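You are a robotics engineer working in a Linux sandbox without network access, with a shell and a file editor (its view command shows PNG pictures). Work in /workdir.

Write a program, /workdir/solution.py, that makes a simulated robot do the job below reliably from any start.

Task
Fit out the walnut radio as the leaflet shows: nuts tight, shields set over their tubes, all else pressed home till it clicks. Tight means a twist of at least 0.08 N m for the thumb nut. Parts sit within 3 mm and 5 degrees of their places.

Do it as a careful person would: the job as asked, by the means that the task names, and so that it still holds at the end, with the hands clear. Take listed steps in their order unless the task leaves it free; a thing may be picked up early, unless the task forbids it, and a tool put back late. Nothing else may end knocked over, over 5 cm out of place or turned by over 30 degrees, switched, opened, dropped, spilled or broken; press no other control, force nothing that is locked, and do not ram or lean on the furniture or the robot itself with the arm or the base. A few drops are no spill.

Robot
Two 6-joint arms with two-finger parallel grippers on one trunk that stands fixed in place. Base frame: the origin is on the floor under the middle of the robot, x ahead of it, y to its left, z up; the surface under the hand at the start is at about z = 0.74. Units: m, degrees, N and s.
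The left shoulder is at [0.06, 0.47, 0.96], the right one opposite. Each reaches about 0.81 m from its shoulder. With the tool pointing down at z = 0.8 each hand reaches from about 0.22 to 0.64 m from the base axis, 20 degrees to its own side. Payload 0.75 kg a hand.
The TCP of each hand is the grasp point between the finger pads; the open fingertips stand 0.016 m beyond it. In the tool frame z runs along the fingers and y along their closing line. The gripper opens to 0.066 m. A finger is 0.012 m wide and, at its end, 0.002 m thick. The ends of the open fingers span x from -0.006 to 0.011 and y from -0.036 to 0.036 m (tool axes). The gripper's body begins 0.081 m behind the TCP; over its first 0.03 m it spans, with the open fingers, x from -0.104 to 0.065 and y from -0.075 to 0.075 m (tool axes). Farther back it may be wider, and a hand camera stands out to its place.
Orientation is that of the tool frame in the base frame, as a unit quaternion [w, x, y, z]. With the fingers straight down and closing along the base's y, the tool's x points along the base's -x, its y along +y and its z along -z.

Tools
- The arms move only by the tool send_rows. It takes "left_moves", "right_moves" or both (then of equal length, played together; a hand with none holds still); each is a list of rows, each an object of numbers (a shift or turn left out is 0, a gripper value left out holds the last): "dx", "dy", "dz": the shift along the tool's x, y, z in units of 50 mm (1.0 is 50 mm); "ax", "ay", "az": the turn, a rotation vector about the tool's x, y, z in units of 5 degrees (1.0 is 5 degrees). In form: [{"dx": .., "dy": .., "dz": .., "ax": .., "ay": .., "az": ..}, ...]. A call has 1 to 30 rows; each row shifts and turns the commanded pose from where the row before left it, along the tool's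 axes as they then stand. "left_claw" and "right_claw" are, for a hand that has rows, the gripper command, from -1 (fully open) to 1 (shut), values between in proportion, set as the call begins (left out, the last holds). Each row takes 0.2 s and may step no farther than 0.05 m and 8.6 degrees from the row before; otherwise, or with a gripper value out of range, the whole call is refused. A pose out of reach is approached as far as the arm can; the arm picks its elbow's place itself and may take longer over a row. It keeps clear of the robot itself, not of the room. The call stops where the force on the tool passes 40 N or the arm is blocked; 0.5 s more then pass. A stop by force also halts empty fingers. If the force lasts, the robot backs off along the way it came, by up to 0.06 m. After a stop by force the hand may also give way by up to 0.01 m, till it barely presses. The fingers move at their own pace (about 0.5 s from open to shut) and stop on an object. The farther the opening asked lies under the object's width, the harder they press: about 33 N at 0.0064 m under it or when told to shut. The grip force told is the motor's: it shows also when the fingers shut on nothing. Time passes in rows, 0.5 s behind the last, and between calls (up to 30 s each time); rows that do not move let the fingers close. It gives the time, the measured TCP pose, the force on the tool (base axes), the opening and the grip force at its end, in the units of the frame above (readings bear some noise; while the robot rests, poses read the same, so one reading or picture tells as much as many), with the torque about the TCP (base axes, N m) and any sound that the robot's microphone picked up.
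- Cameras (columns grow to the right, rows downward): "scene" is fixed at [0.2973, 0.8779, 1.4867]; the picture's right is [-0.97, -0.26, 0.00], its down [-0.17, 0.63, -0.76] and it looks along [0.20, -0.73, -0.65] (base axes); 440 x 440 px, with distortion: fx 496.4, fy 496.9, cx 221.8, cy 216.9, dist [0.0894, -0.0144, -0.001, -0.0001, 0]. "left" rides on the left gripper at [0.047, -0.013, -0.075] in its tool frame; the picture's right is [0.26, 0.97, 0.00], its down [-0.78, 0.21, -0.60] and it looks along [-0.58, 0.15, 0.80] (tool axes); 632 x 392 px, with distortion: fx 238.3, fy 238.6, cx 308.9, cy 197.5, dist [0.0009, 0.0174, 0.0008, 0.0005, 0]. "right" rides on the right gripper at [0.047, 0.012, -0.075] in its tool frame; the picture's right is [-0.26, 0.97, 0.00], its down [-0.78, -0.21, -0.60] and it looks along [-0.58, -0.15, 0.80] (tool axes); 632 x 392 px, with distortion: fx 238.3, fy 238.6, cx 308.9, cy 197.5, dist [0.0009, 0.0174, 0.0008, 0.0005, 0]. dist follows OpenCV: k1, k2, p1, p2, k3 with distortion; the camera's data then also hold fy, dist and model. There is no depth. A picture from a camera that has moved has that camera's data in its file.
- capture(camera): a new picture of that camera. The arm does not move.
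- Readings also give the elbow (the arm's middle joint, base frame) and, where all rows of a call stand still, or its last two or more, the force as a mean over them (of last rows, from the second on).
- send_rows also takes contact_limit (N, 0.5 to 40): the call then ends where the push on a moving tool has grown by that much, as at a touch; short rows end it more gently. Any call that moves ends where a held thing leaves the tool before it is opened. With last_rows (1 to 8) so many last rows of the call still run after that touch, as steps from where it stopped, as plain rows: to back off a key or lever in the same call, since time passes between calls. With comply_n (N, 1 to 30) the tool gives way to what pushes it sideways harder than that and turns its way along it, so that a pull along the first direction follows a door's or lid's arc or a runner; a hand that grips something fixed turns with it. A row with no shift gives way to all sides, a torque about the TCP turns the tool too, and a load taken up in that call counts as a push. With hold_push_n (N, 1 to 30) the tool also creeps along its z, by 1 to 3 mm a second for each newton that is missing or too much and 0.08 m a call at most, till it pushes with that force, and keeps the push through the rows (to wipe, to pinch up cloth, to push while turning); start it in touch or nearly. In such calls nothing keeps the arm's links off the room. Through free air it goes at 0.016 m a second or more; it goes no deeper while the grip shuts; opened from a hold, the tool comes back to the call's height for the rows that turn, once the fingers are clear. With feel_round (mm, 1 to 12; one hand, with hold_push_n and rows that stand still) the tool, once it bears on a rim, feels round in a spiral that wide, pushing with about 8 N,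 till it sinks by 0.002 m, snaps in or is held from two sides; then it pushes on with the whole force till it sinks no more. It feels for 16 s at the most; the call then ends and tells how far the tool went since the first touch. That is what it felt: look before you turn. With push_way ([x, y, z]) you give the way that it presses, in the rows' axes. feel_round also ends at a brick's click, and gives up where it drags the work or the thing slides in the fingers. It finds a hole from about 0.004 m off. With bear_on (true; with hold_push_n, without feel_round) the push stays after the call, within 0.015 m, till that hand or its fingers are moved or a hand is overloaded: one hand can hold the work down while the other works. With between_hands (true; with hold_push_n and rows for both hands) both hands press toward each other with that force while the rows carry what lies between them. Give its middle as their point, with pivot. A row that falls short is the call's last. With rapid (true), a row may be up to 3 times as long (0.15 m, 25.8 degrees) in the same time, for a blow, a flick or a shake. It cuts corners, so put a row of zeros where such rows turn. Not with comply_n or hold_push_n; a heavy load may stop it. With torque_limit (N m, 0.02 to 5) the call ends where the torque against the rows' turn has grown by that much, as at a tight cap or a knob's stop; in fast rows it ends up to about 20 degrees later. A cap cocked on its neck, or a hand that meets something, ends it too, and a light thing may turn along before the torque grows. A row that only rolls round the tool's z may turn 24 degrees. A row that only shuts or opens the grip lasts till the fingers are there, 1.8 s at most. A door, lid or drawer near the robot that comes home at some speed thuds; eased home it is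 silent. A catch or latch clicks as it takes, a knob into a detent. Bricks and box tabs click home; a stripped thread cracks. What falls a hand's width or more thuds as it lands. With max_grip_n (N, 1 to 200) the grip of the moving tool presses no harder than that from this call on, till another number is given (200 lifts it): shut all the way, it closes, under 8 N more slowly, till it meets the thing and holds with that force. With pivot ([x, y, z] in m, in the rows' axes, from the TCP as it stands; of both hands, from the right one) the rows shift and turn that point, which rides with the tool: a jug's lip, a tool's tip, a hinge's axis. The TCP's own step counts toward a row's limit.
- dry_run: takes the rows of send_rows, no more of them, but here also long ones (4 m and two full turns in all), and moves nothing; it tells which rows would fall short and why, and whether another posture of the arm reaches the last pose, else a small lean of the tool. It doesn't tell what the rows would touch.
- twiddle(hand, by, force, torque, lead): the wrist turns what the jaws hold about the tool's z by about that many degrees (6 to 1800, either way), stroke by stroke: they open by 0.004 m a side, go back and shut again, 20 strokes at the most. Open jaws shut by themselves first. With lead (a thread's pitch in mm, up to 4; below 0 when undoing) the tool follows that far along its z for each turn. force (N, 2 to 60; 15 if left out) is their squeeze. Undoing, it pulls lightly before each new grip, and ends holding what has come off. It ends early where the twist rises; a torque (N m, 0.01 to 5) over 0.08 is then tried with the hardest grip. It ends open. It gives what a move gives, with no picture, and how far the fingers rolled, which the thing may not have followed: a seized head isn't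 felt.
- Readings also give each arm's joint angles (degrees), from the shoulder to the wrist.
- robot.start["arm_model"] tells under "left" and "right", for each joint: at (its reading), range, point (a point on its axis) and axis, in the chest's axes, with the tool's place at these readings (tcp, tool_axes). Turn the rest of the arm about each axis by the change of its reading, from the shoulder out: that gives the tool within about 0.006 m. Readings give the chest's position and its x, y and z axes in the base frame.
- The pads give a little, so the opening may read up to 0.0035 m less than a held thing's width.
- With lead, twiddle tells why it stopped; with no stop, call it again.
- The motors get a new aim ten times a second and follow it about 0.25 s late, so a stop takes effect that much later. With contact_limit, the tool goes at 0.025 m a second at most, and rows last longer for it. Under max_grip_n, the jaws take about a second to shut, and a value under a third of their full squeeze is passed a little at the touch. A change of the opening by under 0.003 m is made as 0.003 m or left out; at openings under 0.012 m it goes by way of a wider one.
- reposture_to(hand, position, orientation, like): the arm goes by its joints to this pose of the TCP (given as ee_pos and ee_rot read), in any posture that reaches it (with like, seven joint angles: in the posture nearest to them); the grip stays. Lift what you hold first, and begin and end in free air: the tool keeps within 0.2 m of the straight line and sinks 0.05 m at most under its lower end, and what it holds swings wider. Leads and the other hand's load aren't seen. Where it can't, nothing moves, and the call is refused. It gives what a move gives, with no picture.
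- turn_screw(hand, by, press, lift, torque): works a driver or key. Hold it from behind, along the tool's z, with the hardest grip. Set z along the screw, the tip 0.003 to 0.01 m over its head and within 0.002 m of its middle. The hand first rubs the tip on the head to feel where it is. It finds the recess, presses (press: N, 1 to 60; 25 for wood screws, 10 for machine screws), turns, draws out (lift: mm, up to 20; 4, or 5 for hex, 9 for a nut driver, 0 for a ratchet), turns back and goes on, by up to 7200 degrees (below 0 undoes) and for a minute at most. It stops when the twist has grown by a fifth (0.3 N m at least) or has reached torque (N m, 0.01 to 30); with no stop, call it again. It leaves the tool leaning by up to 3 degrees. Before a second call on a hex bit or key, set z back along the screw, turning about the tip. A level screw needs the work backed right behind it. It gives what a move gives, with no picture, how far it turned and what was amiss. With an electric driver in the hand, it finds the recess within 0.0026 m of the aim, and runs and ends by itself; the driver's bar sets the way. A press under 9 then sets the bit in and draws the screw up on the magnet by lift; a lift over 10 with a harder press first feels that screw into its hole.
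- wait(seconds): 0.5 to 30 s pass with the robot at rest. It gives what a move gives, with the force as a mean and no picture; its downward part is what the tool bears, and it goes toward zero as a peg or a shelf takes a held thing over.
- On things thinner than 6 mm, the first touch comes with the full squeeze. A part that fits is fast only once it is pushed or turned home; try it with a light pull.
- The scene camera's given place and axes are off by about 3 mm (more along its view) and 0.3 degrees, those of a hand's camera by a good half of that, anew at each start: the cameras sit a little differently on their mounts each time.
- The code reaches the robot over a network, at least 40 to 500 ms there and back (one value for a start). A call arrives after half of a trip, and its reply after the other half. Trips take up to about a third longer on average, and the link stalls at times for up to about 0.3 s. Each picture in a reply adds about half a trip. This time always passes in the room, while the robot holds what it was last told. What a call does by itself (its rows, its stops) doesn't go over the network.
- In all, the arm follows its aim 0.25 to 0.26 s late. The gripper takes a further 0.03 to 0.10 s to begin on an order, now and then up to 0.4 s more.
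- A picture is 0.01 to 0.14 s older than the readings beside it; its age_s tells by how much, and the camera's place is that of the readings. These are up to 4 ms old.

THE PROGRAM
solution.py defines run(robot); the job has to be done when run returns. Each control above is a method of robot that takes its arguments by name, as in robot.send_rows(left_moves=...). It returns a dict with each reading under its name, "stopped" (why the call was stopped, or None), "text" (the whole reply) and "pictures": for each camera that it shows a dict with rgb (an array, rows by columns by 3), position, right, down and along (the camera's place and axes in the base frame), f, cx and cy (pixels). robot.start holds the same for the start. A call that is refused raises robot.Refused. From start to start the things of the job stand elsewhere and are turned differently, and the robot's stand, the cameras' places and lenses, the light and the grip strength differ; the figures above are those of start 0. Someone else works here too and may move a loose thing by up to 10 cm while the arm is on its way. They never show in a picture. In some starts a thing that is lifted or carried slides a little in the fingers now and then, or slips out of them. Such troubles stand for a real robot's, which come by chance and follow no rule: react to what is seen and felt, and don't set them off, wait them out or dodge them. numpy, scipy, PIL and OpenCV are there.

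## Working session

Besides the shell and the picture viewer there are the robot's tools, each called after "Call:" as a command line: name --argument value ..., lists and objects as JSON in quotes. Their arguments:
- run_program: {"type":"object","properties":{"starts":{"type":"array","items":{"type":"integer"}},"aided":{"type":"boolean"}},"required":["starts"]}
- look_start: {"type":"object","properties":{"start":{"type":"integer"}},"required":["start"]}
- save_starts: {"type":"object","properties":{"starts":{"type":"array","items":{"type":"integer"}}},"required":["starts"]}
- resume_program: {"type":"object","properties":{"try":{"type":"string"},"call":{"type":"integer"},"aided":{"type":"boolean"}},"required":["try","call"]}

Start 0 reads:
t: 0.0
left_ee_pos: [0.2732, 0.0937, 1.083]
left_ee_rot: [-0.004, 0.002, 1.0, 0.006]
left_ft_force: [-0.1, -0.4, -0.1]
left_wrist_torque: [0.0, 0.02, -0.01]
left_gripper_width: 0.066
left_finger_force: 0.0
left_joint angles: [60.4, 16.0, 0.0, 64.3, 0.0, 100.6, 60.2]
left_elbow: [0.129, 0.348, 1.2319]
right_ee_pos: [0.4012, -0.2143, 1.006]
right_ee_rot: [-0.006, -0.002, 1.0, -0.005]
right_ft_force: [-1.0, 0.2, 0.2]
right_wrist_torque: [-0.01, 0.01, -0.03]
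right_gripper_width: 0.066
right_finger_force: 0.2
right_joint angles: [36.9, 14.2, 0.0, 81.7, 0.0, 85.1, 36.6]
right_elbow: [0.165, -0.3908, 1.2358]
chest position: [-0.0001, -0.0001, 0.96]
chest axes: [[1.0, 0.0, 0.0], [0.0, 1.0, 0.0], [0.0, 0.0, 1.0]]
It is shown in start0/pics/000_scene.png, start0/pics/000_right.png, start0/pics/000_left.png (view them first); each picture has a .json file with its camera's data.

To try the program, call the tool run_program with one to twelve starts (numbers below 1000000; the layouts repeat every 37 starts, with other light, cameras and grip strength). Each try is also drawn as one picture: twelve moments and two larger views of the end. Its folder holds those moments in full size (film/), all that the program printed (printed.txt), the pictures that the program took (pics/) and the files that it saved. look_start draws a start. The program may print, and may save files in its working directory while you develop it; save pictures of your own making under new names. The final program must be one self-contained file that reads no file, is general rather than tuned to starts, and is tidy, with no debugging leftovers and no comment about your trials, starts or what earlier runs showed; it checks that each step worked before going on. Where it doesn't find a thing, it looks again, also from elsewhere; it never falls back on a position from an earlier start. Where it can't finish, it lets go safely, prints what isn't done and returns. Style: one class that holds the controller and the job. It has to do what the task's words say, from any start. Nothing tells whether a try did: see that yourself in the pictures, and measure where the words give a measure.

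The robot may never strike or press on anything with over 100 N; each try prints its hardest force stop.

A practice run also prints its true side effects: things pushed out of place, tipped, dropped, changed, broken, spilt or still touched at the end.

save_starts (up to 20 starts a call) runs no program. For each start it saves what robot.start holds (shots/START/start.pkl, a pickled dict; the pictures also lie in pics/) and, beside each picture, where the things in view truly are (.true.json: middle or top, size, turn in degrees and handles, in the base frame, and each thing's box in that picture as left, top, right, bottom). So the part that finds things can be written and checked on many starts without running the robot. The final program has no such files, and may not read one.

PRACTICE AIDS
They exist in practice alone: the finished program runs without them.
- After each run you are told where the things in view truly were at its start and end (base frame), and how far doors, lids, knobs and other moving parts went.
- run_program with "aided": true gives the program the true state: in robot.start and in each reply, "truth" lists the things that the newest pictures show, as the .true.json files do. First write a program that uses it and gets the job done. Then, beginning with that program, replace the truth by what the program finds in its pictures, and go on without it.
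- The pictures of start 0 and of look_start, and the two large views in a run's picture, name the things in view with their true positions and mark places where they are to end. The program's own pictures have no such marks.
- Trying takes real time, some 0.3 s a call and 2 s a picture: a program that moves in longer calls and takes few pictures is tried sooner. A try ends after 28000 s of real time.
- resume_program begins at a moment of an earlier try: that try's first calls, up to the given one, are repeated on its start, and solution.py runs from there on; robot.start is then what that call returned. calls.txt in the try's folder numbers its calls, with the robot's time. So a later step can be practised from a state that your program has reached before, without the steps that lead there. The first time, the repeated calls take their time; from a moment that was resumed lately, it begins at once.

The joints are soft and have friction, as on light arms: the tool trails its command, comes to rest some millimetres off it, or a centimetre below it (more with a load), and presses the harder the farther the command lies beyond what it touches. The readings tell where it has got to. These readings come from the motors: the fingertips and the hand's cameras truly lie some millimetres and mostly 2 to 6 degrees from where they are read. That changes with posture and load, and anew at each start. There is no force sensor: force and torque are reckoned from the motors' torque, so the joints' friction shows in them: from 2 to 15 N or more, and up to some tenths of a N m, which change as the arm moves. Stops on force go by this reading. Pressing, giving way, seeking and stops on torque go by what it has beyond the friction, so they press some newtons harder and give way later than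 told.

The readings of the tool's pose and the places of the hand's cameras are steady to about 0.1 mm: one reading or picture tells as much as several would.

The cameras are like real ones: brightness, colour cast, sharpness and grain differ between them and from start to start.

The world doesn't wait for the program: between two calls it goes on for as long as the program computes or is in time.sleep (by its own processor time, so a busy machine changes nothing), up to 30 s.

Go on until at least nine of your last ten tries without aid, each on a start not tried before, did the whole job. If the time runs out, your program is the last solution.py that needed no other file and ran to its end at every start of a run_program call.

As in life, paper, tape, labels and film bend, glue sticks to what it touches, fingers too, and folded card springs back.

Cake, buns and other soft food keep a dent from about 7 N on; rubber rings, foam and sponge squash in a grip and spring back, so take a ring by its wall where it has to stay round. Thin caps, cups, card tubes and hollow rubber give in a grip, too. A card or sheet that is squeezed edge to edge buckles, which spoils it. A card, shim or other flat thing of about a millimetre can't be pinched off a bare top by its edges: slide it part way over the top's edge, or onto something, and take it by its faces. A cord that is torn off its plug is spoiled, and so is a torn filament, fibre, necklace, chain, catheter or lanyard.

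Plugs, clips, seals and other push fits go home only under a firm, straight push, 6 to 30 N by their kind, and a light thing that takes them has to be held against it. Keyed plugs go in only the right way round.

```bash
cd /workdir; ls -laR . | head -50; cat start0/pics/*.json; nproc; free -g
```

```text
.:
total 16
drwxr-xr-x  4 agent agent 4096 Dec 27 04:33 .
drwxr-xr-x 22 root  root  4096 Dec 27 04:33 ..
drwxr-xr-x  2 agent agent 4096 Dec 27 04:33 pics
drwxr-xr-x  3 agent agent 4096 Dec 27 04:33 start0

./pics:
total 8
drwxr-xr-x 2 agent agent 4096 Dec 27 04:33 .
drwxr-xr-x 4 agent agent 4096 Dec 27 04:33 ..

./start0:
total 12
drwxr-xr-x 3 agent agent 4096 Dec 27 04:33 .
drwxr-xr-x 4 agent agent 4096 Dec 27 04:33 ..
drwxr-xr-x 2 agent agent 4096 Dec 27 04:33 pics

./start0/pics:
total 964
drwxr-xr-x 2 agent agent   4096 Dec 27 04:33 .
drwxr-xr-x 3 agent agent   4096 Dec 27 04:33 ..
-rw-r--r-- 1 agent agent    275 Jan  1  1970 000_left.json
-rw-r--r-- 1 agent agent 329675 Jan  1  1970 000_left.png
-rw-r--r-- 1 agent agent    277 Jan  1  1970 000_right.json
-rw-r--r-- 1 agent agent 351671 Jan  1  1970 000_right.png
-rw-r--r-- 1 agent agent    277 Jan  1  1970 000_scene.json
-rw-r--r-- 1 agent agent 280067 Jan  1  1970 000_scene.png
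{"position": [0.2257, 0.0802, 1.1589], "right": [-0.2535, 0.9672, 0.0145], "down": [0.7803, 0.1956, 0.5941], "along": [0.5718, 0.1619, -0.8043], "f": 238.3, "cx": 308.9, "cy": 197.5, "fy": 238.6, "dist": [0.0009, 0.0174, 0.0008, 0.0005, 0], "model": "radial", "age_s": 0.122}{"position": [0.355, -0.2005, 1.0822], "right": [0.2519, 0.9676, -0.0129], "down": [0.7842, -0.1962, 0.5887], "along": [0.5672, -0.1584, -0.8082], "f": 238.3, "cx": 308.9, "cy": 197.5, "fy": 238.6, "dist": [0.0009, 0.0174, 0.0008, 0.0005, 0], "model": "radial", "age_s": 0.113}{"position": [0.2973, 0.8779, 1.4867], "right": [-0.9662, -0.2579, 0.0], "down": [-0.1689, 0.6326, -0.7559], "along": [0.195, -0.7303, -0.6547], "f": 496.4, "cx": 221.8, "cy": 216.9, "fy": 496.9, "dist": [0.0894, -0.0144, -0.001, -0.0001, 0], "model": "radial", "age_s": 0.115}2
               total        used        free      shared  buff/cache   available
Mem:               3           0           3           0           0           3
Swap:              0           0           0
```

View /workdir/start0/pics/000_scene.png

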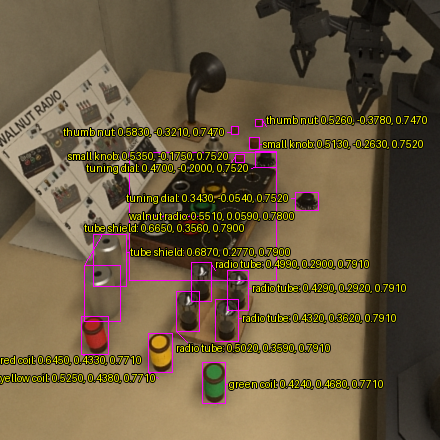

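View /workdir/start0/pics/000_right.png

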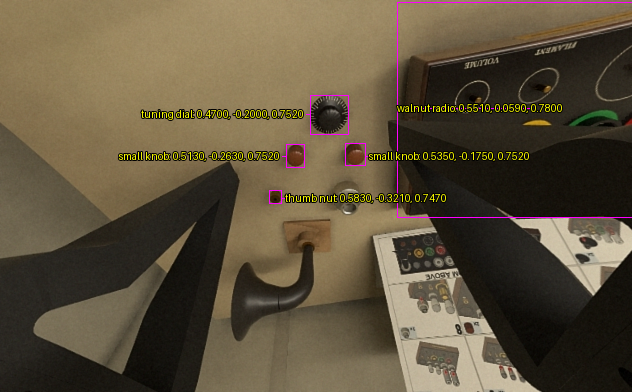

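View /workdir/start0/pics/000_left.png

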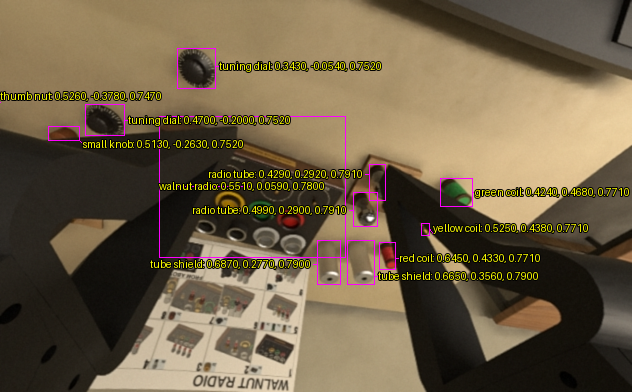

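Call:
save_starts --starts '[0,1,2,3,4,5,6,7,8,9,10,11,12,13,14,15,16,17,18,19]'

```text
shots/0: start.pkl, pics/000_scene.true.json, pics/000_right.true.json, pics/000_left.true.json
shots/1: start.pkl, pics/000_scene.true.json, pics/000_right.true.json, pics/000_left.true.json
shots/2: start.pkl, pics/000_scene.true.json, pics/000_right.true.json, pics/000_left.true.json
shots/3: start.pkl, pics/000_scene.true.json, pics/000_right.true.json, pics/000_left.true.json
shots/4: start.pkl, pics/000_scene.true.json, pics/000_right.true.json, pics/000_left.true.json
shots/5: start.pkl, pics/000_scene.true.json, pics/000_right.true.json, pics/000_left.true.json
shots/6: start.pkl, pics/000_scene.true.json, pics/000_right.true.json, pics/000_left.true.json
shots/7: start.pkl, pics/000_scene.true.json, pics/000_right.true.json, pics/000_left.true.json
shots/8: start.pkl, pics/000_scene.true.json, pics/000_right.true.json, pics/000_left.true.json
shots/9: start.pkl, pics/000_scene.true.json, pics/000_right.true.json, pics/000_left.true.json
shots/10: start.pkl, pics/000_scene.true.json, pics/000_right.true.json, pics/000_left.true.json
shots/11: start.pkl, pics/000_scene.true.json, pics/000_right.true.json, pics/000_left.true.json
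shots/12: start.pkl, pics/000_scene.true.json, pics/000_right.true.json, pics/000_left.true.json
shots/13: start.pkl, pics/000_scene.true.json, pics/000_right.true.json, pics/000_left.true.json
shots/14: start.pkl, pics/000_scene.true.json, pics/000_right.true.json, pics/000_left.true.json
shots/15: start.pkl, pics/000_scene.true.json, pics/000_right.true.json, pics/000_left.true.json
shots/16: start.pkl, pics/000_scene.true.json, pics/000_right.true.json, pics/000_left.true.json
shots/17: start.pkl, pics/000_scene.true.json, pics/000_right.true.json, pics/000_left.true.json
shots/18: start.pkl, pics/000_scene.true.json, pics/000_right.true.json, pics/000_left.true.json
shots/19: start.pkl, pics/000_scene.true.json, pics/000_right.true.json, pics/000_left.true.json
```

Call:
look_start --start 1

```text
t: 0.0
left_ee_pos: [0.3489, 0.6862, 0.9729]
left_ee_rot: [-0.011, -0.001, 1.0, -0.009]
left_ft_force: [0.9, -0.2, -0.3]
left_wrist_torque: [0.0, 0.02, 0.02]
left_gripper_width: 0.066
left_finger_force: 0.1
left_joint angles: [-36.8, 3.7, 0.0, 102.4, 0.0, 75.7, -36.7]
left_elbow: [0.1233, 0.517, 1.2559]
right_ee_pos: [0.3153, -0.1589, 1.0984]
right_ee_rot: [-0.005, -0.003, 1.0, -0.005]
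right_ft_force: [-1.0, -0.3, -0.2]
right_wrist_torque: [0.04, 0.03, -0.03]
right_gripper_width: 0.066
right_finger_force: 0.0
right_joint angles: [50.6, 9.9, 0.0, 70.0, 0.1, 101.0, 50.3]
right_elbow: [0.1299, -0.3851, 1.2451]
chest position: [-0.0, 0.0001, 0.9598]
chest axes: [[1.0, 0.0004, 0.0], [-0.0004, 1.0, 0.0], [0.0, 0.0, 1.0]]
pictures: runs/002_start1/pics/000_scene.png, runs/002_start1/pics/000_right.png, runs/002_start1/pics/000_left.png
```

```bash
cd /workdir; ls -R shots/0 runs; cat shots/0/pics/000_scene.true.json; echo; python3 -c "
import pickle
d=pickle.load(open('shots/0/start.pkl','rb'))
for k,v in d.items():
    if k=='pictures':
        for c,p in v.items(): print(c,{a:(b if a!='rgb' else b.shape) for a,b in p.items()})
    else: print(k,v)
"; python3 -V; pip list 2>/dev/null
```

```text
runs:
002_start1

runs/002_start1:
pics

runs/002_start1/pics:
000_left.json
000_left.png
000_right.json
000_right.png
000_scene.json
000_scene.png

shots/0:
pics
start.pkl

shots/0/pics:
000_left.json
000_left.png
000_left.true.json
000_right.json
000_right.png
000_right.true.json
000_scene.json
000_scene.png
000_scene.true.json
{"time_s": 0.0, "things": [{"name": "walnut radio", "centre": [0.551, 0.059, 0.78], "size": [0.328, 0.218, 0.08], "yaw": -96.0, "tilt": 0, "foot_top_z": [0.74, 0.82], "box": [129, 152, 276, 280]}, {"name": "tube shield", "centre": [0.687, 0.277, 0.79], "size": [0.048, 0.047, 0.1], "yaw": -84.0, "tilt": 0, "foot_top_z": [0.74, 0.84], "box": [93, 234, 126, 286]}, {"name": "tube shield", "centre": [0.665, 0.356, 0.79], "size": [0.048, 0.047, 0.1], "yaw": -66.0, "tilt": 0, "foot_top_z": [0.74, 0.84], "box": [84, 265, 120, 321]}, {"name": "thumb nut", "centre": [0.583, -0.321, 0.747], "size": [0.019, 0.019, 0.014], "yaw": -116.0, "tilt": 0, "foot_top_z":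 [0.74, 0.754], "box": [231, 126, 238, 134]}, {"name": "thumb nut", "centre": [0.526, -0.378, 0.747], "size": [0.019, 0.019, 0.014], "yaw": -107.0, "tilt": 0, "foot_top_z": [0.74, 0.754], "box": [255, 119, 262, 126]}, {"name": "radio tube", "centre": [0.432, 0.362, 0.791], "size": [0.038, 0.038, 0.09], "yaw": -92.0, "tilt": 0, "foot_top_z": [0.746, 0.836], "box": [215, 299, 238, 341]}, {"name": "radio tube", "centre": [0.502, 0.359, 0.791], "size": [0.038, 0.038, 0.09], "yaw": -92.0, "tilt": 0, "foot_top_z": [0.746, 0.836], "box": [176, 291, 199, 331]}, {"name": "radio tube", "centre": [0.429, 0.292, 0.791], "size": [0.038, 0.038, 0.09], "yaw": -92.0, "tilt": 0, "foot_top_z": [0.746, 0.836], "box": [227, 270, 248, 310]}, {"name": "radio tube", "centre": [0.499, 0.29, 0.791], "size": [0.038, 0.038, 0.09], "yaw": -92.0, "tilt": 0, "foot_top_z": [0.746, 0.836], "box": [191, 262, 211, 301]}, {"name": "red coil", "centre": [0.645, 0.433, 0.771], "size": [0.035, 0.035, 0.062], "yaw": -85.0, "tilt": 0, "foot_top_z": [0.74, 0.802], "box": [81, 316, 108, 354]}, {"name": "green coil", "centre": [0.424, 0.468, 0.771], "size": [0.035, 0.035, 0.062], "yaw": -64.0, "tilt": 0, "foot_top_z": [0.74, 0.802], "box": [202, 362, 225, 403]}, {"name": "yellow coil", "centre": [0.525, 0.438, 0.771], "size": [0.035, 0.035, 0.062], "yaw": -63.0, "tilt": 0, "foot_top_z": [0.74, 0.802], "box": [148, 333, 172, 372]}, {"name": "tuning dial", "centre": [0.343, -0.054, 0.752], "size": [0.054, 0.051, 0.024], "yaw": -70.0, "tilt": 0, "foot_top_z": [0.74, 0.764], "box": [295, 192, 318, 210]}, {"name": "tuning dial", "centre": [0.47, -0.2, 0.752], "size": [0.054, 0.051, 0.024], "yaw": -94.0, "tilt": 0, "foot_top_z": [0.74, 0.764], "box": [255, 151, 276, 167]}, {"name": "small knob", "centre": [0.535, -0.175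, 0.752], "size": [0.026, 0.026, 0.024], "yaw": -89.0, "tilt": 0, "foot_top_z": [0.74, 0.764], "box": [235, 154, 244, 162]}, {"name": "small knob", "centre": [0.513, -0.263, 0.752], "size": [0.026, 0.026, 0.024], "yaw": -75.0, "tilt": 0, "foot_top_z": [0.74, 0.764], "box": [249, 137, 259, 149]}]}
stopped None
text t: 0.0
left_ee_pos: [0.2732, 0.0937, 1.083]
left_ee_rot: [-0.004, 0.002, 1.0, 0.006]
left_ft_force: [-0.1, -0.4, -0.1]
left_wrist_torque: [0.0, 0.02, -0.01]
left_gripper_width: 0.066
left_finger_force: 0.0
left_joint angles: [60.4, 16.0, 0.0, 64.3, 0.0, 100.6, 60.2]
left_elbow: [0.129, 0.348, 1.2319]
right_ee_pos: [0.4012, -0.2143, 1.006]
right_ee_rot: [-0.006, -0.002, 1.0, -0.005]
right_ft_force: [-1.0, 0.2, 0.2]
right_wrist_torque: [-0.01, 0.01, -0.03]
right_gripper_width: 0.066
right_finger_force: 0.2
right_joint angles: [36.9, 14.2, 0.0, 81.7, 0.0, 85.1, 36.6]
right_elbow: [0.165, -0.3908, 1.2358]
chest position: [-0.0001, -0.0001, 0.96]
chest axes: [[1.0, 0.0, 0.0], [0.0, 1.0, 0.0], [0.0, 0.0, 1.0]]
t 0.0
left_ee_pos [0.2732, 0.0937, 1.083]
left_ee_rot [-0.004, 0.002, 1.0, 0.006]
left_ft_force [-0.1, -0.4, -0.1]
left_wrist_torque [0.0, 0.02, -0.01]
left_gripper_width 0.066
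left_finger_force 0.0
left_joint angles [60.4, 16.0, 0.0, 64.3, 0.0, 100.6, 60.2]
left_elbow [0.129, 0.348, 1.2319]
right_ee_pos [0.4012, -0.2143, 1.006]
right_ee_rot [-0.006, -0.002, 1.0, -0.005]
right_ft_force [-1.0, 0.2, 0.2]
right_wrist_torque [-0.01, 0.01, -0.03]
right_gripper_width 0.066
right_finger_force 0.2
right_joint angles [36.9, 14.2, 0.0, 81.7, 0.0, 85.1, 36.6]
right_elbow [0.165, -0.3908, 1.2358]
chest position [-0.0001, -0.0001, 0.96]
chest axes [[1.0, 0.0, 0.0], [0.0, 1.0, 0.0], [0.0, 0.0, 1.0]]
scene {'position': array([0.2973, 0.8779, 1.4867]), 'right': array([-0.9662, -0.2579,  0.    ]), 'down': array([-0.1689,  0.6326, -0.7559]), 'along': array([ 0.195 , -0.7303, -0.6547]), 'f': 496.4, 'cx': 221.8, 'cy': 216.9, 'fy': 496.9, 'dist': array([ 0.0894, -0.0144, -0.001 , -0.0001,  0.    ]), 'model': 'radial', 'age_s': 0.115, 'rgb': (440, 440, 3)}
right {'position': array([ 0.355 , -0.2005,  1.0822]), 'right': array([ 0.2519,  0.9676, -0.0129]), 'down': array([ 0.7842, -0.1962,  0.5887]), 'along': array([ 0.5672, -0.1584, -0.8082]), 'f': 238.3, 'cx': 308.9, 'cy': 197.5, 'fy': 238.6, 'dist': array([0.0009, 0.0174, 0.0008, 0.0005, 0.    ]), 'model': 'radial', 'age_s': 0.113, 'rgb': (392, 632, 3)}
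left {'position': array([0.2257, 0.0802, 1.1589]), 'right': array([-0.2535,  0.9672,  0.0145]), 'down': array([0.7803, 0.1956, 0.5941]), 'along': array([ 0.5718,  0.1619, -0.8043]), 'f': 238.3, 'cx': 308.9, 'cy': 197.5, 'fy': 238.6, 'dist': array([0.0009, 0.0174, 0.0008, 0.0005, 0.    ]), 'model': 'radial', 'age_s': 0.122, 'rgb': (392, 632, 3)}
arm_model {'left': {'at': [60.43, 15.98, 0.0, 64.28, 0.01, 100.6, 60.21], 'range': [[-175.0, 175.0], [-104.0, 70.0], [0.0, 0.0], [2.0, 178.0], [-175.0, 175.0], [-105.0, 126.0], [-175.0, 175.0]], 'point': [[0.06, 0.47, -0.048], [0.06, 0.47, 0.0], [0.06, 0.47, 0.0], [0.129, 0.3484, 0.272], [0.2263, 0.1769, 0.3058], [0.2749, 0.0912, 0.3227], [0.2741, 0.0925, 0.218]], 'axis': [[0.0, 0.0, -1.0], [0.8698, 0.4934, 0.0], [0.0, 0.0, 0.0], [0.8698, 0.4934, 0.0], [-0.4863, 0.8573, -0.1691], [0.8698, 0.4934, -0.0002], [0.0077, -0.0131, 0.9999]], 'slides': [False, False, False, False, False, False, False], 'tcp': [0.2734, 0.0938, 0.123], 'tool_axes': [[-1.0, 0.0031, 0.0069], [0.0032, 0.9999, 0.013], [-0.0069, 0.0131, -0.9999]]}, 'right': {'at': [36.88, 14.15, 0.0, 81.68, 0.01, 85.15, 36.63], 'range': [[-175.0, 175.0], [-104.0, 70.0], [0.0, 0.0], [2.0, 178.0], [-175.0, 175.0], [-105.0, 126.0], [-175.0, 175.0]], 'point': [[0.06, -0.47, -0.0481], [0.06, -0.47, 0.0], [0.06, -0.47, 0.0], [0.1649, -0.3913, 0.2763], [0.324, -0.2719, 0.256], [0.4036, -0.2122, 0.2458], [0.4021, -0.2132, 0.1411]], 'axis': [[0.0, 0.0, 1.0], [-0.6002, 0.7998, 0.0], [0.0, 0.0, 0.0], [-0.6002, 0.7998, 0.0], [0.7957, 0.5971, -0.1017], [-0.6002, 0.7999, 0.0002], [-0.0138, -0.0101, -0.9999]], 'slides': [False, False, False, False, False, False, False], 'tcp': [0.4009, -0.2142, 0.0461], 'tool_axes': [[-0.9999, -0.0035, 0.0131], [-0.0037, 0.9999, -0.0101], [-0.013, -0.0101, -0.9999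]]}}
Python 3.13.15
```

View /workdir/runs/002_start1/pics/000_scene.png

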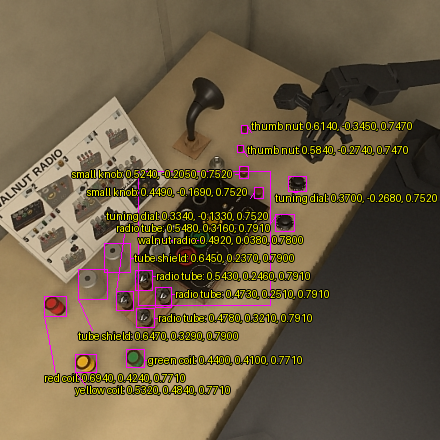

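```bash
cd /workdir; mkdir -p v; cat > mont.py <<'E'
import sys
from PIL import Image, ImageDraw
def mont(files, out, cols=2, scale=1.0, labels=True):
    ims=[Image.open(f).convert('RGB') for f in files]
    w=max(i.width for i in ims); h=max(i.height for i in ims)
    w2=int(w*scale); h2=int(h*scale)
    rows=(len(ims)+cols-1)//cols
    M=Image.new('RGB',(w2*cols,h2*rows))
    for k,(i,f) in enumerate(zip(ims,files)):
        i=i.resize((int(i.width*scale),int(i.height*scale)),Image.LANCZOS)
        if labels: ImageDraw.Draw(i).text((3,3),f[-40:],fill=(255,255,0))
        M.paste(i,((k%cols)*w2,(k//cols)*h2))
    M.save(out)
if __name__=='__main__':
    mont(sys.argv[4:],sys.argv[1],int(sys.argv[2]),float(sys.argv[3]))
E
python3 mont.py v/a.png 4 1 shots/{0,1,2,3,4,5,6,7,8,9,10,11}/pics/000_scene.png; python3 -c "
import numpy, scipy, cv2, PIL; print(numpy.__version__, scipy.__version__, cv2.__version__, PIL.__version__)"; which gcc g++ cc; python3 -c "import torch" ; python3 -c "import sklearn"; python3 -c "import matplotlib"; python3 -c "import numba"
```

```text
2.3.5 1.16.1 4.12.0 12.3.0which: no gcc in (/usr/local/sbin:/usr/local/bin:/usr/sbin:/usr/bin:/sbin:/bin)
which: no g++ in (/usr/local/sbin:/usr/local/bin:/usr/sbin:/usr/bin:/sbin:/bin)
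which: no cc in (/usr/local/sbin:/usr/local/bin:/usr/sbin:/usr/bin:/sbin:/bin)
Traceback (most recent call last):
  File "<string>", line 1, in <module>
    import torch
ModuleNotFoundError: No module named 'torch'
Traceback (most recent call last):
  File "<string>", line 1, in <module>
    import sklearn
ModuleNotFoundError: No module named 'sklearn'
Traceback (most recent call last):
  File "<string>", line 1, in <module>
    import matplotlib
ModuleNotFoundError: No module named 'matplotlib'
Traceback (most recent call last):
  File "<string>", line 1, in <module>
    import numba
ModuleNotFoundError: No module named 'numba'
```

View /workdir/v/a.png

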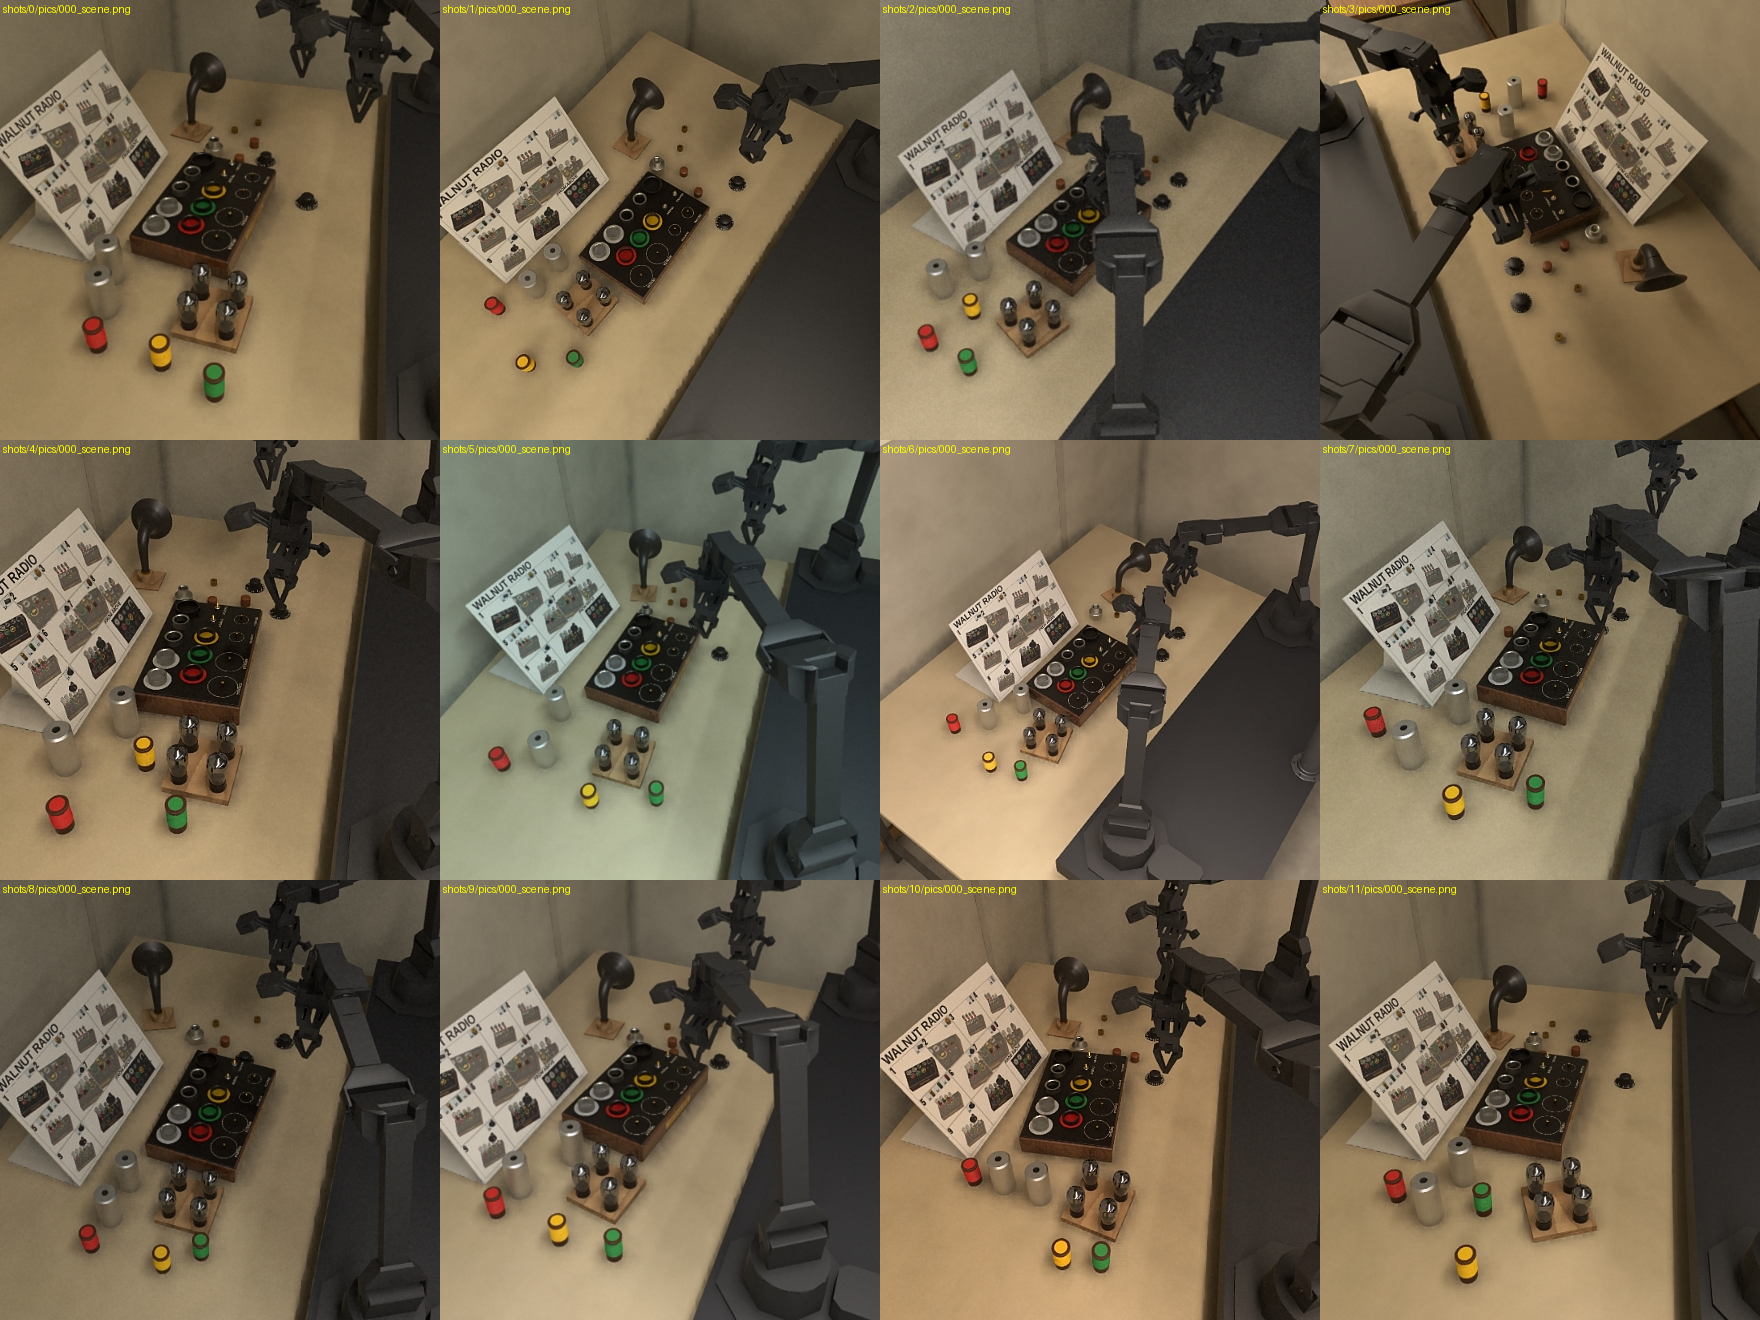

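```bash
cd /workdir; python3 -c "
import json,glob,collections,numpy as np,pickle
D=collections.defaultdict(list)
for s in range(20):
    seen={}
    for c in ['scene','left','right']:
        for t in json.load(open(f'shots/{s}/pics/000_{c}.true.json'))['things']:
            seen[(t['name'],tuple(t['centre']))]=t
    for t in seen.values(): D[t['name']].append(t['centre']+[t['yaw']]+t['size'])
    d=pickle.load(open(f'shots/{s}/start.pkl','rb'))
    print(s,len(seen),d['left_ee_pos'],d['right_ee_pos'],d['pictures']['scene']['position'],d['pictures']['scene']['f'],d['pictures']['left']['f'],d['pictures']['left']['rgb'].shape,d['chest position'], d['arm_model']['left']['point'][1])
np.set_printoptions(precision=3,suppress=True,linewidth=200)
for k,v in D.items():
    v=np.array(v); print(k,len(v),v.min(0),v.max(0))
"; cat shots/*/pics/*.true.json | grep -o '\"[a-z_]*\":' | sort | uniq -c
```

```text
0 16 [0.2732, 0.0937, 1.083] [0.4012, -0.2143, 1.006] [0.2973 0.8779 1.4867] 496.4 238.3 (392, 632, 3) [-0.0001, -0.0001, 0.96] [0.06, 0.47, 0.0]
1 16 [0.3489, 0.6862, 0.9729] [0.3153, -0.1589, 1.0984] [0.1645 0.4338 1.9026] 440.1 238.3 (392, 632, 3) [-0.0, 0.0001, 0.9598] [0.06, 0.47, 0.0]
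2 16 [0.3352, 0.1097, 1.0203] [0.3072, -0.1747, 1.0774] [-0.1265  0.8173  1.8918] 580.9 238.3 (392, 632, 3) [0.0, -0.0001, 0.9599] [0.06, 0.47, 0.0]
3 16 [0.339, 0.0975, 1.022] [0.3666, -0.1997, 1.0416] [ 0.2825 -0.5681  1.692 ] 385.6 238.3 (392, 632, 3) [0.0001, -0.0001, 0.9602] [0.06, 0.47, 0.0]
4 16 [0.335, 0.11, 1.0063] [0.4479, -0.3136, 1.0287] [0.232  0.8545 1.4965] 500.2 238.3 (392, 632, 3) [-0.0001, -0.0001, 0.96] [0.06, 0.47, 0.0]
5 16 [0.3426, 0.0836, 1.0123] [0.3068, -0.1752, 1.0944] [0.2258 0.7353 1.6144] 388.4 238.3 (392, 632, 3) [-0.0, 0.0001, 0.9601] [0.06, 0.47, 0.0]
6 16 [0.2775, 0.0794, 1.057] [0.3549, -0.2191, 1.0284] [-0.2413  1.0007  2.2369] 587.9 238.3 (392, 632, 3) [0.0, -0.0001, 0.9601] [0.06, 0.47, 0.0]
7 16 [0.3435, 0.0785, 0.9755] [0.3028, -0.1825, 1.106] [0.1694 0.8185 1.4755] 434.1 238.3 (392, 632, 3) [0.0003, -0.0002, 0.9599] [0.06, 0.47, 0.0]
8 16 [0.2843, 0.0491, 1.0622] [0.3904, -0.2493, 1.0026] [0.2111 0.9225 1.8683] 587.9 238.3 (392, 632, 3) [-0.0001, -0.0001, 0.9599] [0.06, 0.47, 0.0]
9 16 [0.3383, 0.0982, 0.9756] [0.3159, -0.1585, 1.0307] [0.0474 1.0462 1.7031] 586.1 238.3 (392, 632, 3) [-0.0001, 0.0001, 0.9602] [0.06, 0.47, 0.0]
10 16 [0.3355, 0.1075, 1.0049] [0.3813, -0.2278, 1.0254] [0.3056 0.7877 1.5568] 429.1 238.3 (392, 632, 3) [0.0001, -0.0, 0.9601] [0.06, 0.47, 0.0]
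11 16 [0.2759, 0.085, 1.0608] [0.2593, -0.1272, 1.0938] [0.3178 0.9037 1.4775] 470.3 238.3 (392, 632, 3) [-0.0, -0.0, 0.9601] [0.06, 0.47, 0.0]
12 16 [0.3273, 0.1335, 1.0418] [0.3566, -0.2172, 1.0637] [0.3951 0.6915 1.6012] 371.6 238.3 (392, 632, 3) [0.0, 0.0001, 0.96] [0.06, 0.47, 0.0]
13 16 [0.3875, 0.1532, 0.9756] [0.3115, -0.1665, 1.0534] [0.1534 0.837  1.4242] 499.4 238.3 (392, 632, 3) [-0.0, -0.0002, 0.96] [0.06, 0.47, 0.0]
14 16 [0.3474, 0.0583, 0.9981] [0.3763, -0.3291, 1.103] [-0.2453 -0.8189  1.7603] 463.7 238.3 (392, 632, 3) [0.0, 0.0, 0.9601] [0.06, 0.47, 0.0]
15 16 [0.3416, 0.0868, 0.9753] [0.3714, -0.2439, 1.0019] [0.195  0.9296 1.8035] 587.9 238.3 (392, 632, 3) [-0.0001, -0.0, 0.9601] [0.06, 0.47, 0.0]
16 16 [0.3715, 0.1909, 1.0305] [0.2695, -0.1016, 1.0574] [-0.0361 -0.6682  1.9197] 524.3 238.3 (392, 632, 3) [-0.0, 0.0001, 0.9602] [0.06, 0.47, 0.0]
17 16 [0.3467, 0.0622, 1.0354] [0.426, -0.2655, 0.9975] [-0.6134  1.6718  2.0162] 587.9 238.3 (392, 632, 3) [-0.0, 0.0002, 0.9599] [0.06, 0.47, 0.0]
18 16 [0.2781, 0.0755, 1.0689] [0.3099, -0.1696, 1.1051] [0.2973 0.6569 1.6887] 417.3 238.3 (392, 632, 3) [0.0001, 0.0, 0.96] [0.06, 0.47, 0.0]
19 16 [0.3318, 0.1207, 1.039] [0.4346, -0.2681, 1.0041] [ 0.1964 -0.8576  1.9192] 580.6 238.3 (392, 632, 3) [0.0, -0.0001, 0.96] [0.06, 0.47, 0.0]
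walnut radio 20 [  0.478  -0.048   0.78  -98.      0.328   0.218   0.08 ] [  0.567   0.136   0.78  -84.      0.328   0.218   0.08 ]
tube shield 40 [   0.532    0.182    0.79  -129.       0.048    0.047    0.1  ] [  0.722   0.454   0.79  -53.      0.048   0.047   0.1  ]
thumb nut 39 [   0.409   -0.437    0.747 -116.       0.019    0.019    0.014] [  0.614  -0.187   0.747 -51.      0.019   0.019   0.014]
radio tube 80 [   0.349    0.177    0.791 -103.       0.038    0.038    0.09 ] [  0.552   0.456   0.791 -65.      0.038   0.038   0.09 ]
red coil 20 [   0.563    0.276    0.771 -124.       0.035    0.035    0.062] [  0.743   0.533   0.771 -56.      0.035   0.035   0.062]
green coil 20 [   0.356    0.32     0.771 -120.       0.035    0.035    0.062] [  0.552   0.478   0.771 -54.      0.035   0.035   0.062]
yellow coil 20 [   0.408    0.341    0.771 -128.       0.035    0.035    0.062] [  0.555   0.542   0.771 -63.      0.035   0.035   0.062]
tuning dial 40 [   0.318   -0.346    0.752 -129.       0.054    0.051    0.024] [  0.492  -0.043   0.752 -52.      0.054   0.051   0.024]
small knob 40 [   0.431   -0.313    0.752 -119.       0.026    0.026    0.024] [  0.645  -0.07    0.752 -59.      0.026   0.026   0.024]
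horn driver 1 [  0.613  -0.174   0.763 -78.      0.048   0.048   0.046] [  0.613  -0.174   0.763 -78.      0.048   0.048   0.046]
    677 "box":
    960 "centre":
    960 "foot_top_z":
    960 "name":
    960 "size":
     60 "things":
    960 "tilt":
     60 "time_s":
    960 "yaw":grep: warning: stray \ before "
grep: warning: stray \ before "
```

```bash
cd /workdir; python3 mont.py v/a.png 3 1 shots/{2,3,4,5,6,7}/pics/000_{left,right}.png
```

```text
(no output)
```

View /workdir/v/a.png

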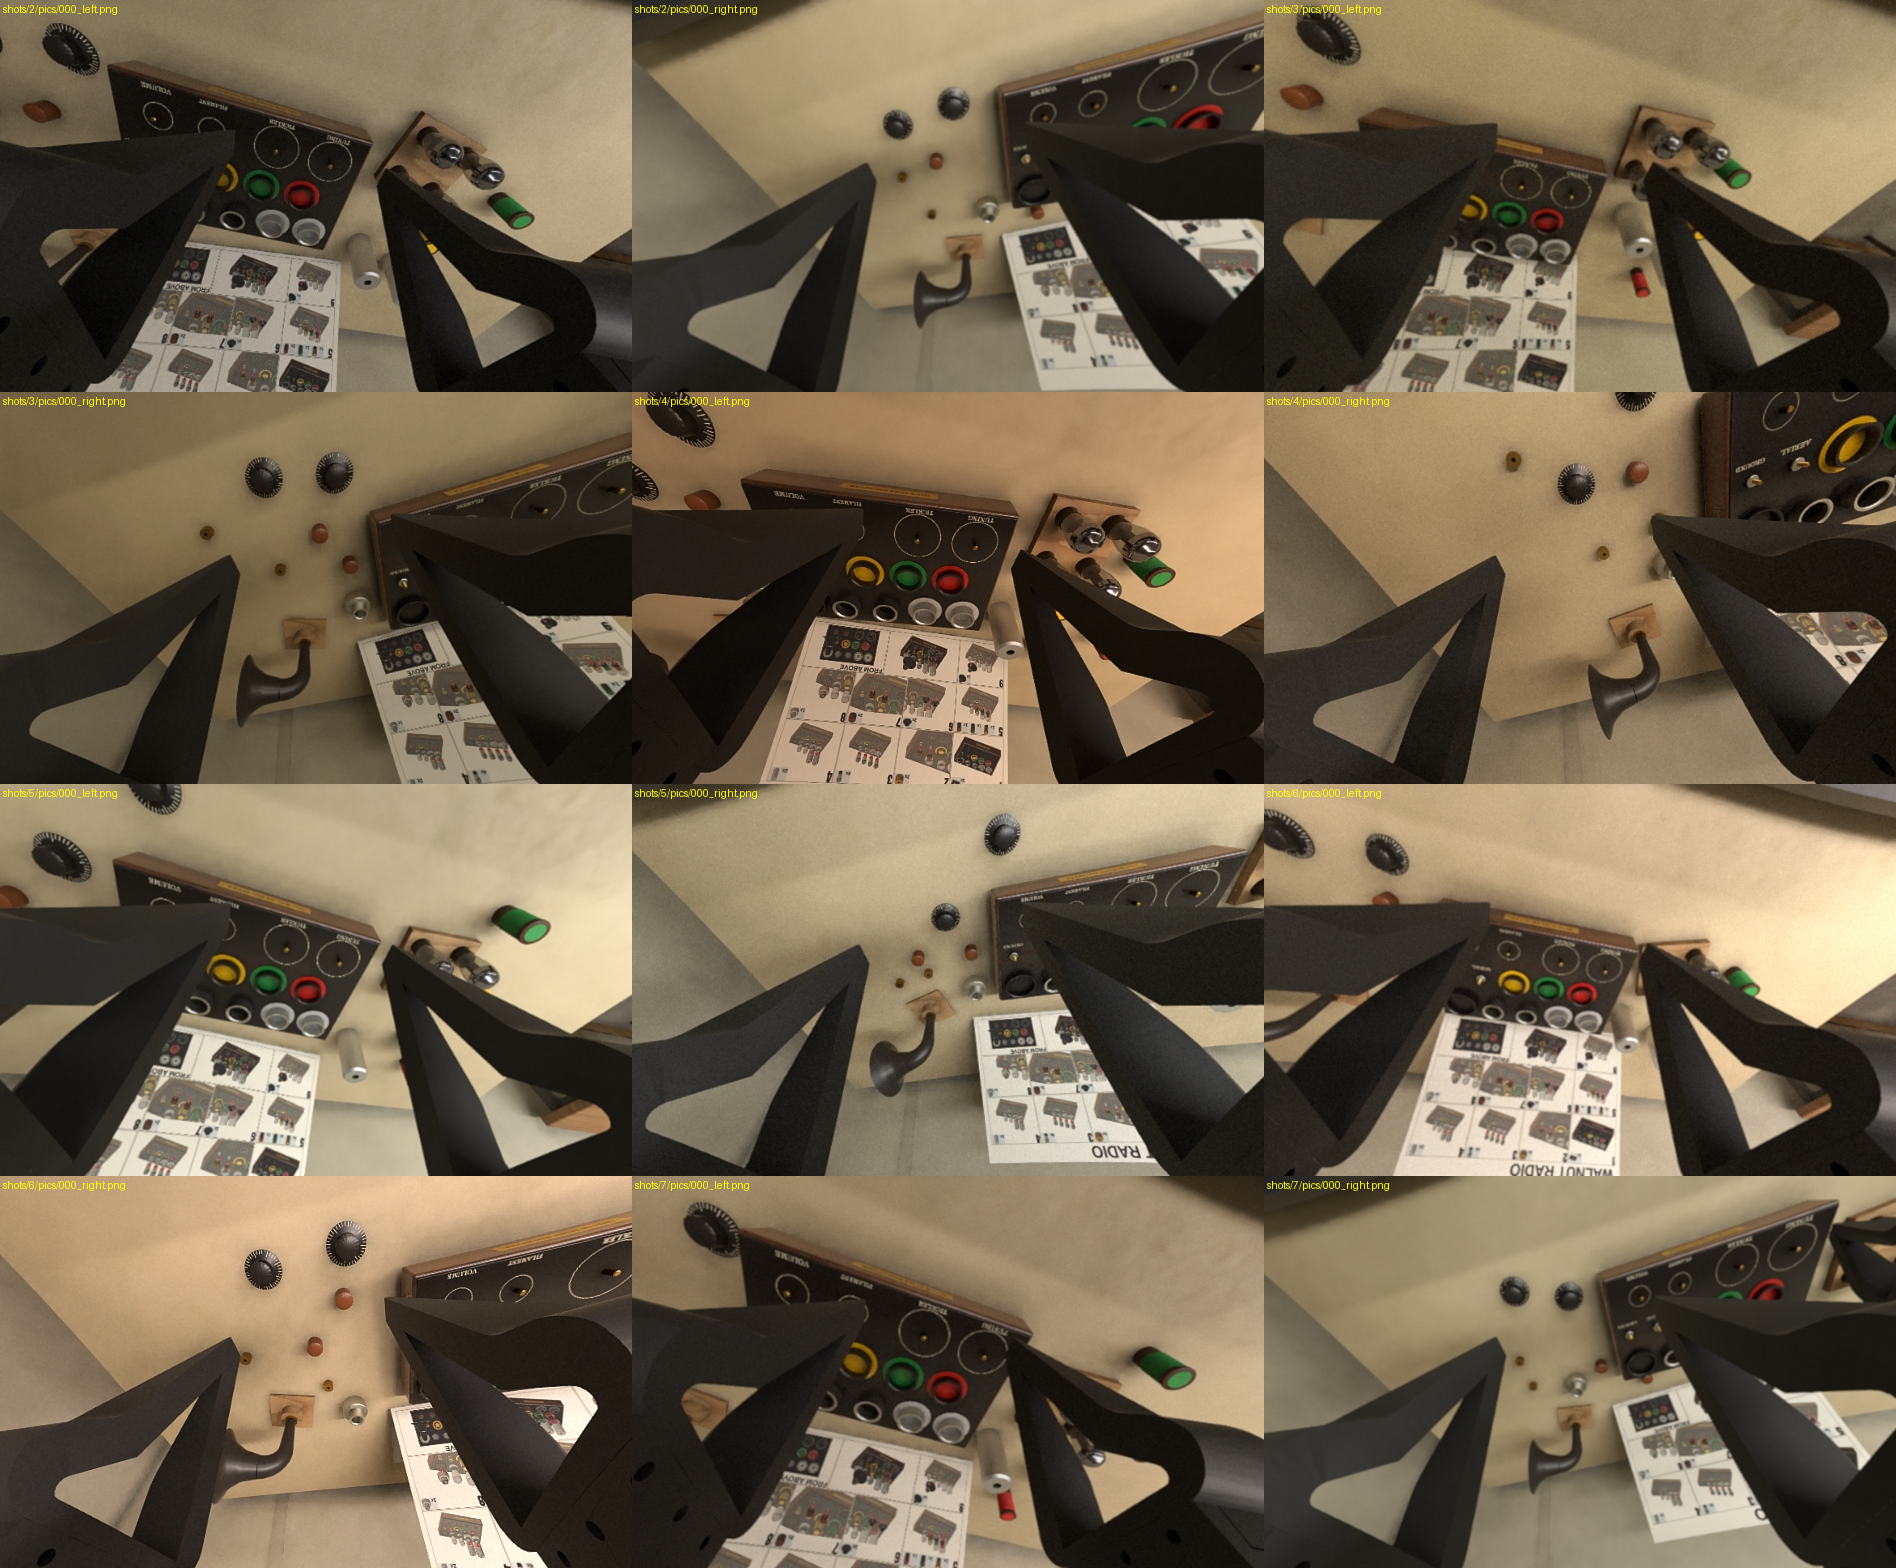

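```bash
cd /workdir; cat > geo.py <<'E'
import numpy as np, cv2, pickle, json
def K(p): return np.array([[p['f'],0,p['cx']],[0,p.get('fy',p['f']),p['cy']],[0,0,1.]])
def Rc(p): return np.array([p['right'],p['down'],p['along']]).T
def ray(p,uv):
    u=cv2.undistortPoints(np.array(uv,float).reshape(-1,1,2),K(p),np.array(p['dist'],float)).reshape(-1,2)
    d=np.c_[u,np.ones(len(u))]@Rc(p).T
    return d/np.linalg.norm(d,axis=1,keepdims=True)
def onz(p,uv,z):
    d=ray(p,uv); o=np.array(p['position'])
    return o+d*((z-o[2])/d[:,2])[:,None]
def proj(p,X):
    X=np.array(X,float).reshape(-1,3); c=(X-np.array(p['position']))@Rc(p)
    return cv2.projectPoints(c,np.zeros(3),np.zeros(3),K(p),np.array(p['dist'],float))[0].reshape(-1,2)
def start(s): return pickle.load(open(f'shots/{s}/start.pkl','rb'))
E
python3 -c "
from geo import *
p=start(0)['pictures']['scene']
print(onz(p,[(85,257),(168,158),(192,130),(213,145)],0.745))
for z in (0.9,0.95,1.0,1.05): print(onz(p,[(100,50)],z))
from PIL import Image
for s,c in((13,'scene'),(4,'scene')):
  Image.open(f'shots/{s}/pics/000_{c}.png').resize((1320,1320),Image.LANCZOS).save(f'v/s{s}.png')
"
```

```text
[[ 0.75957737  0.24647012  0.745     ]
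 [ 0.7163526  -0.14173846  0.745     ]
 [ 0.69757756 -0.29229401  0.745     ]
 [ 0.61877837 -0.23287759  0.745     ]]
[[ 0.99934537 -0.39353941  0.9       ]]
[[ 0.93951536 -0.28518425  0.95      ]]
[[ 0.87968535 -0.1768291   1.        ]]
[[ 0.81985533 -0.06847394  1.05      ]]
```

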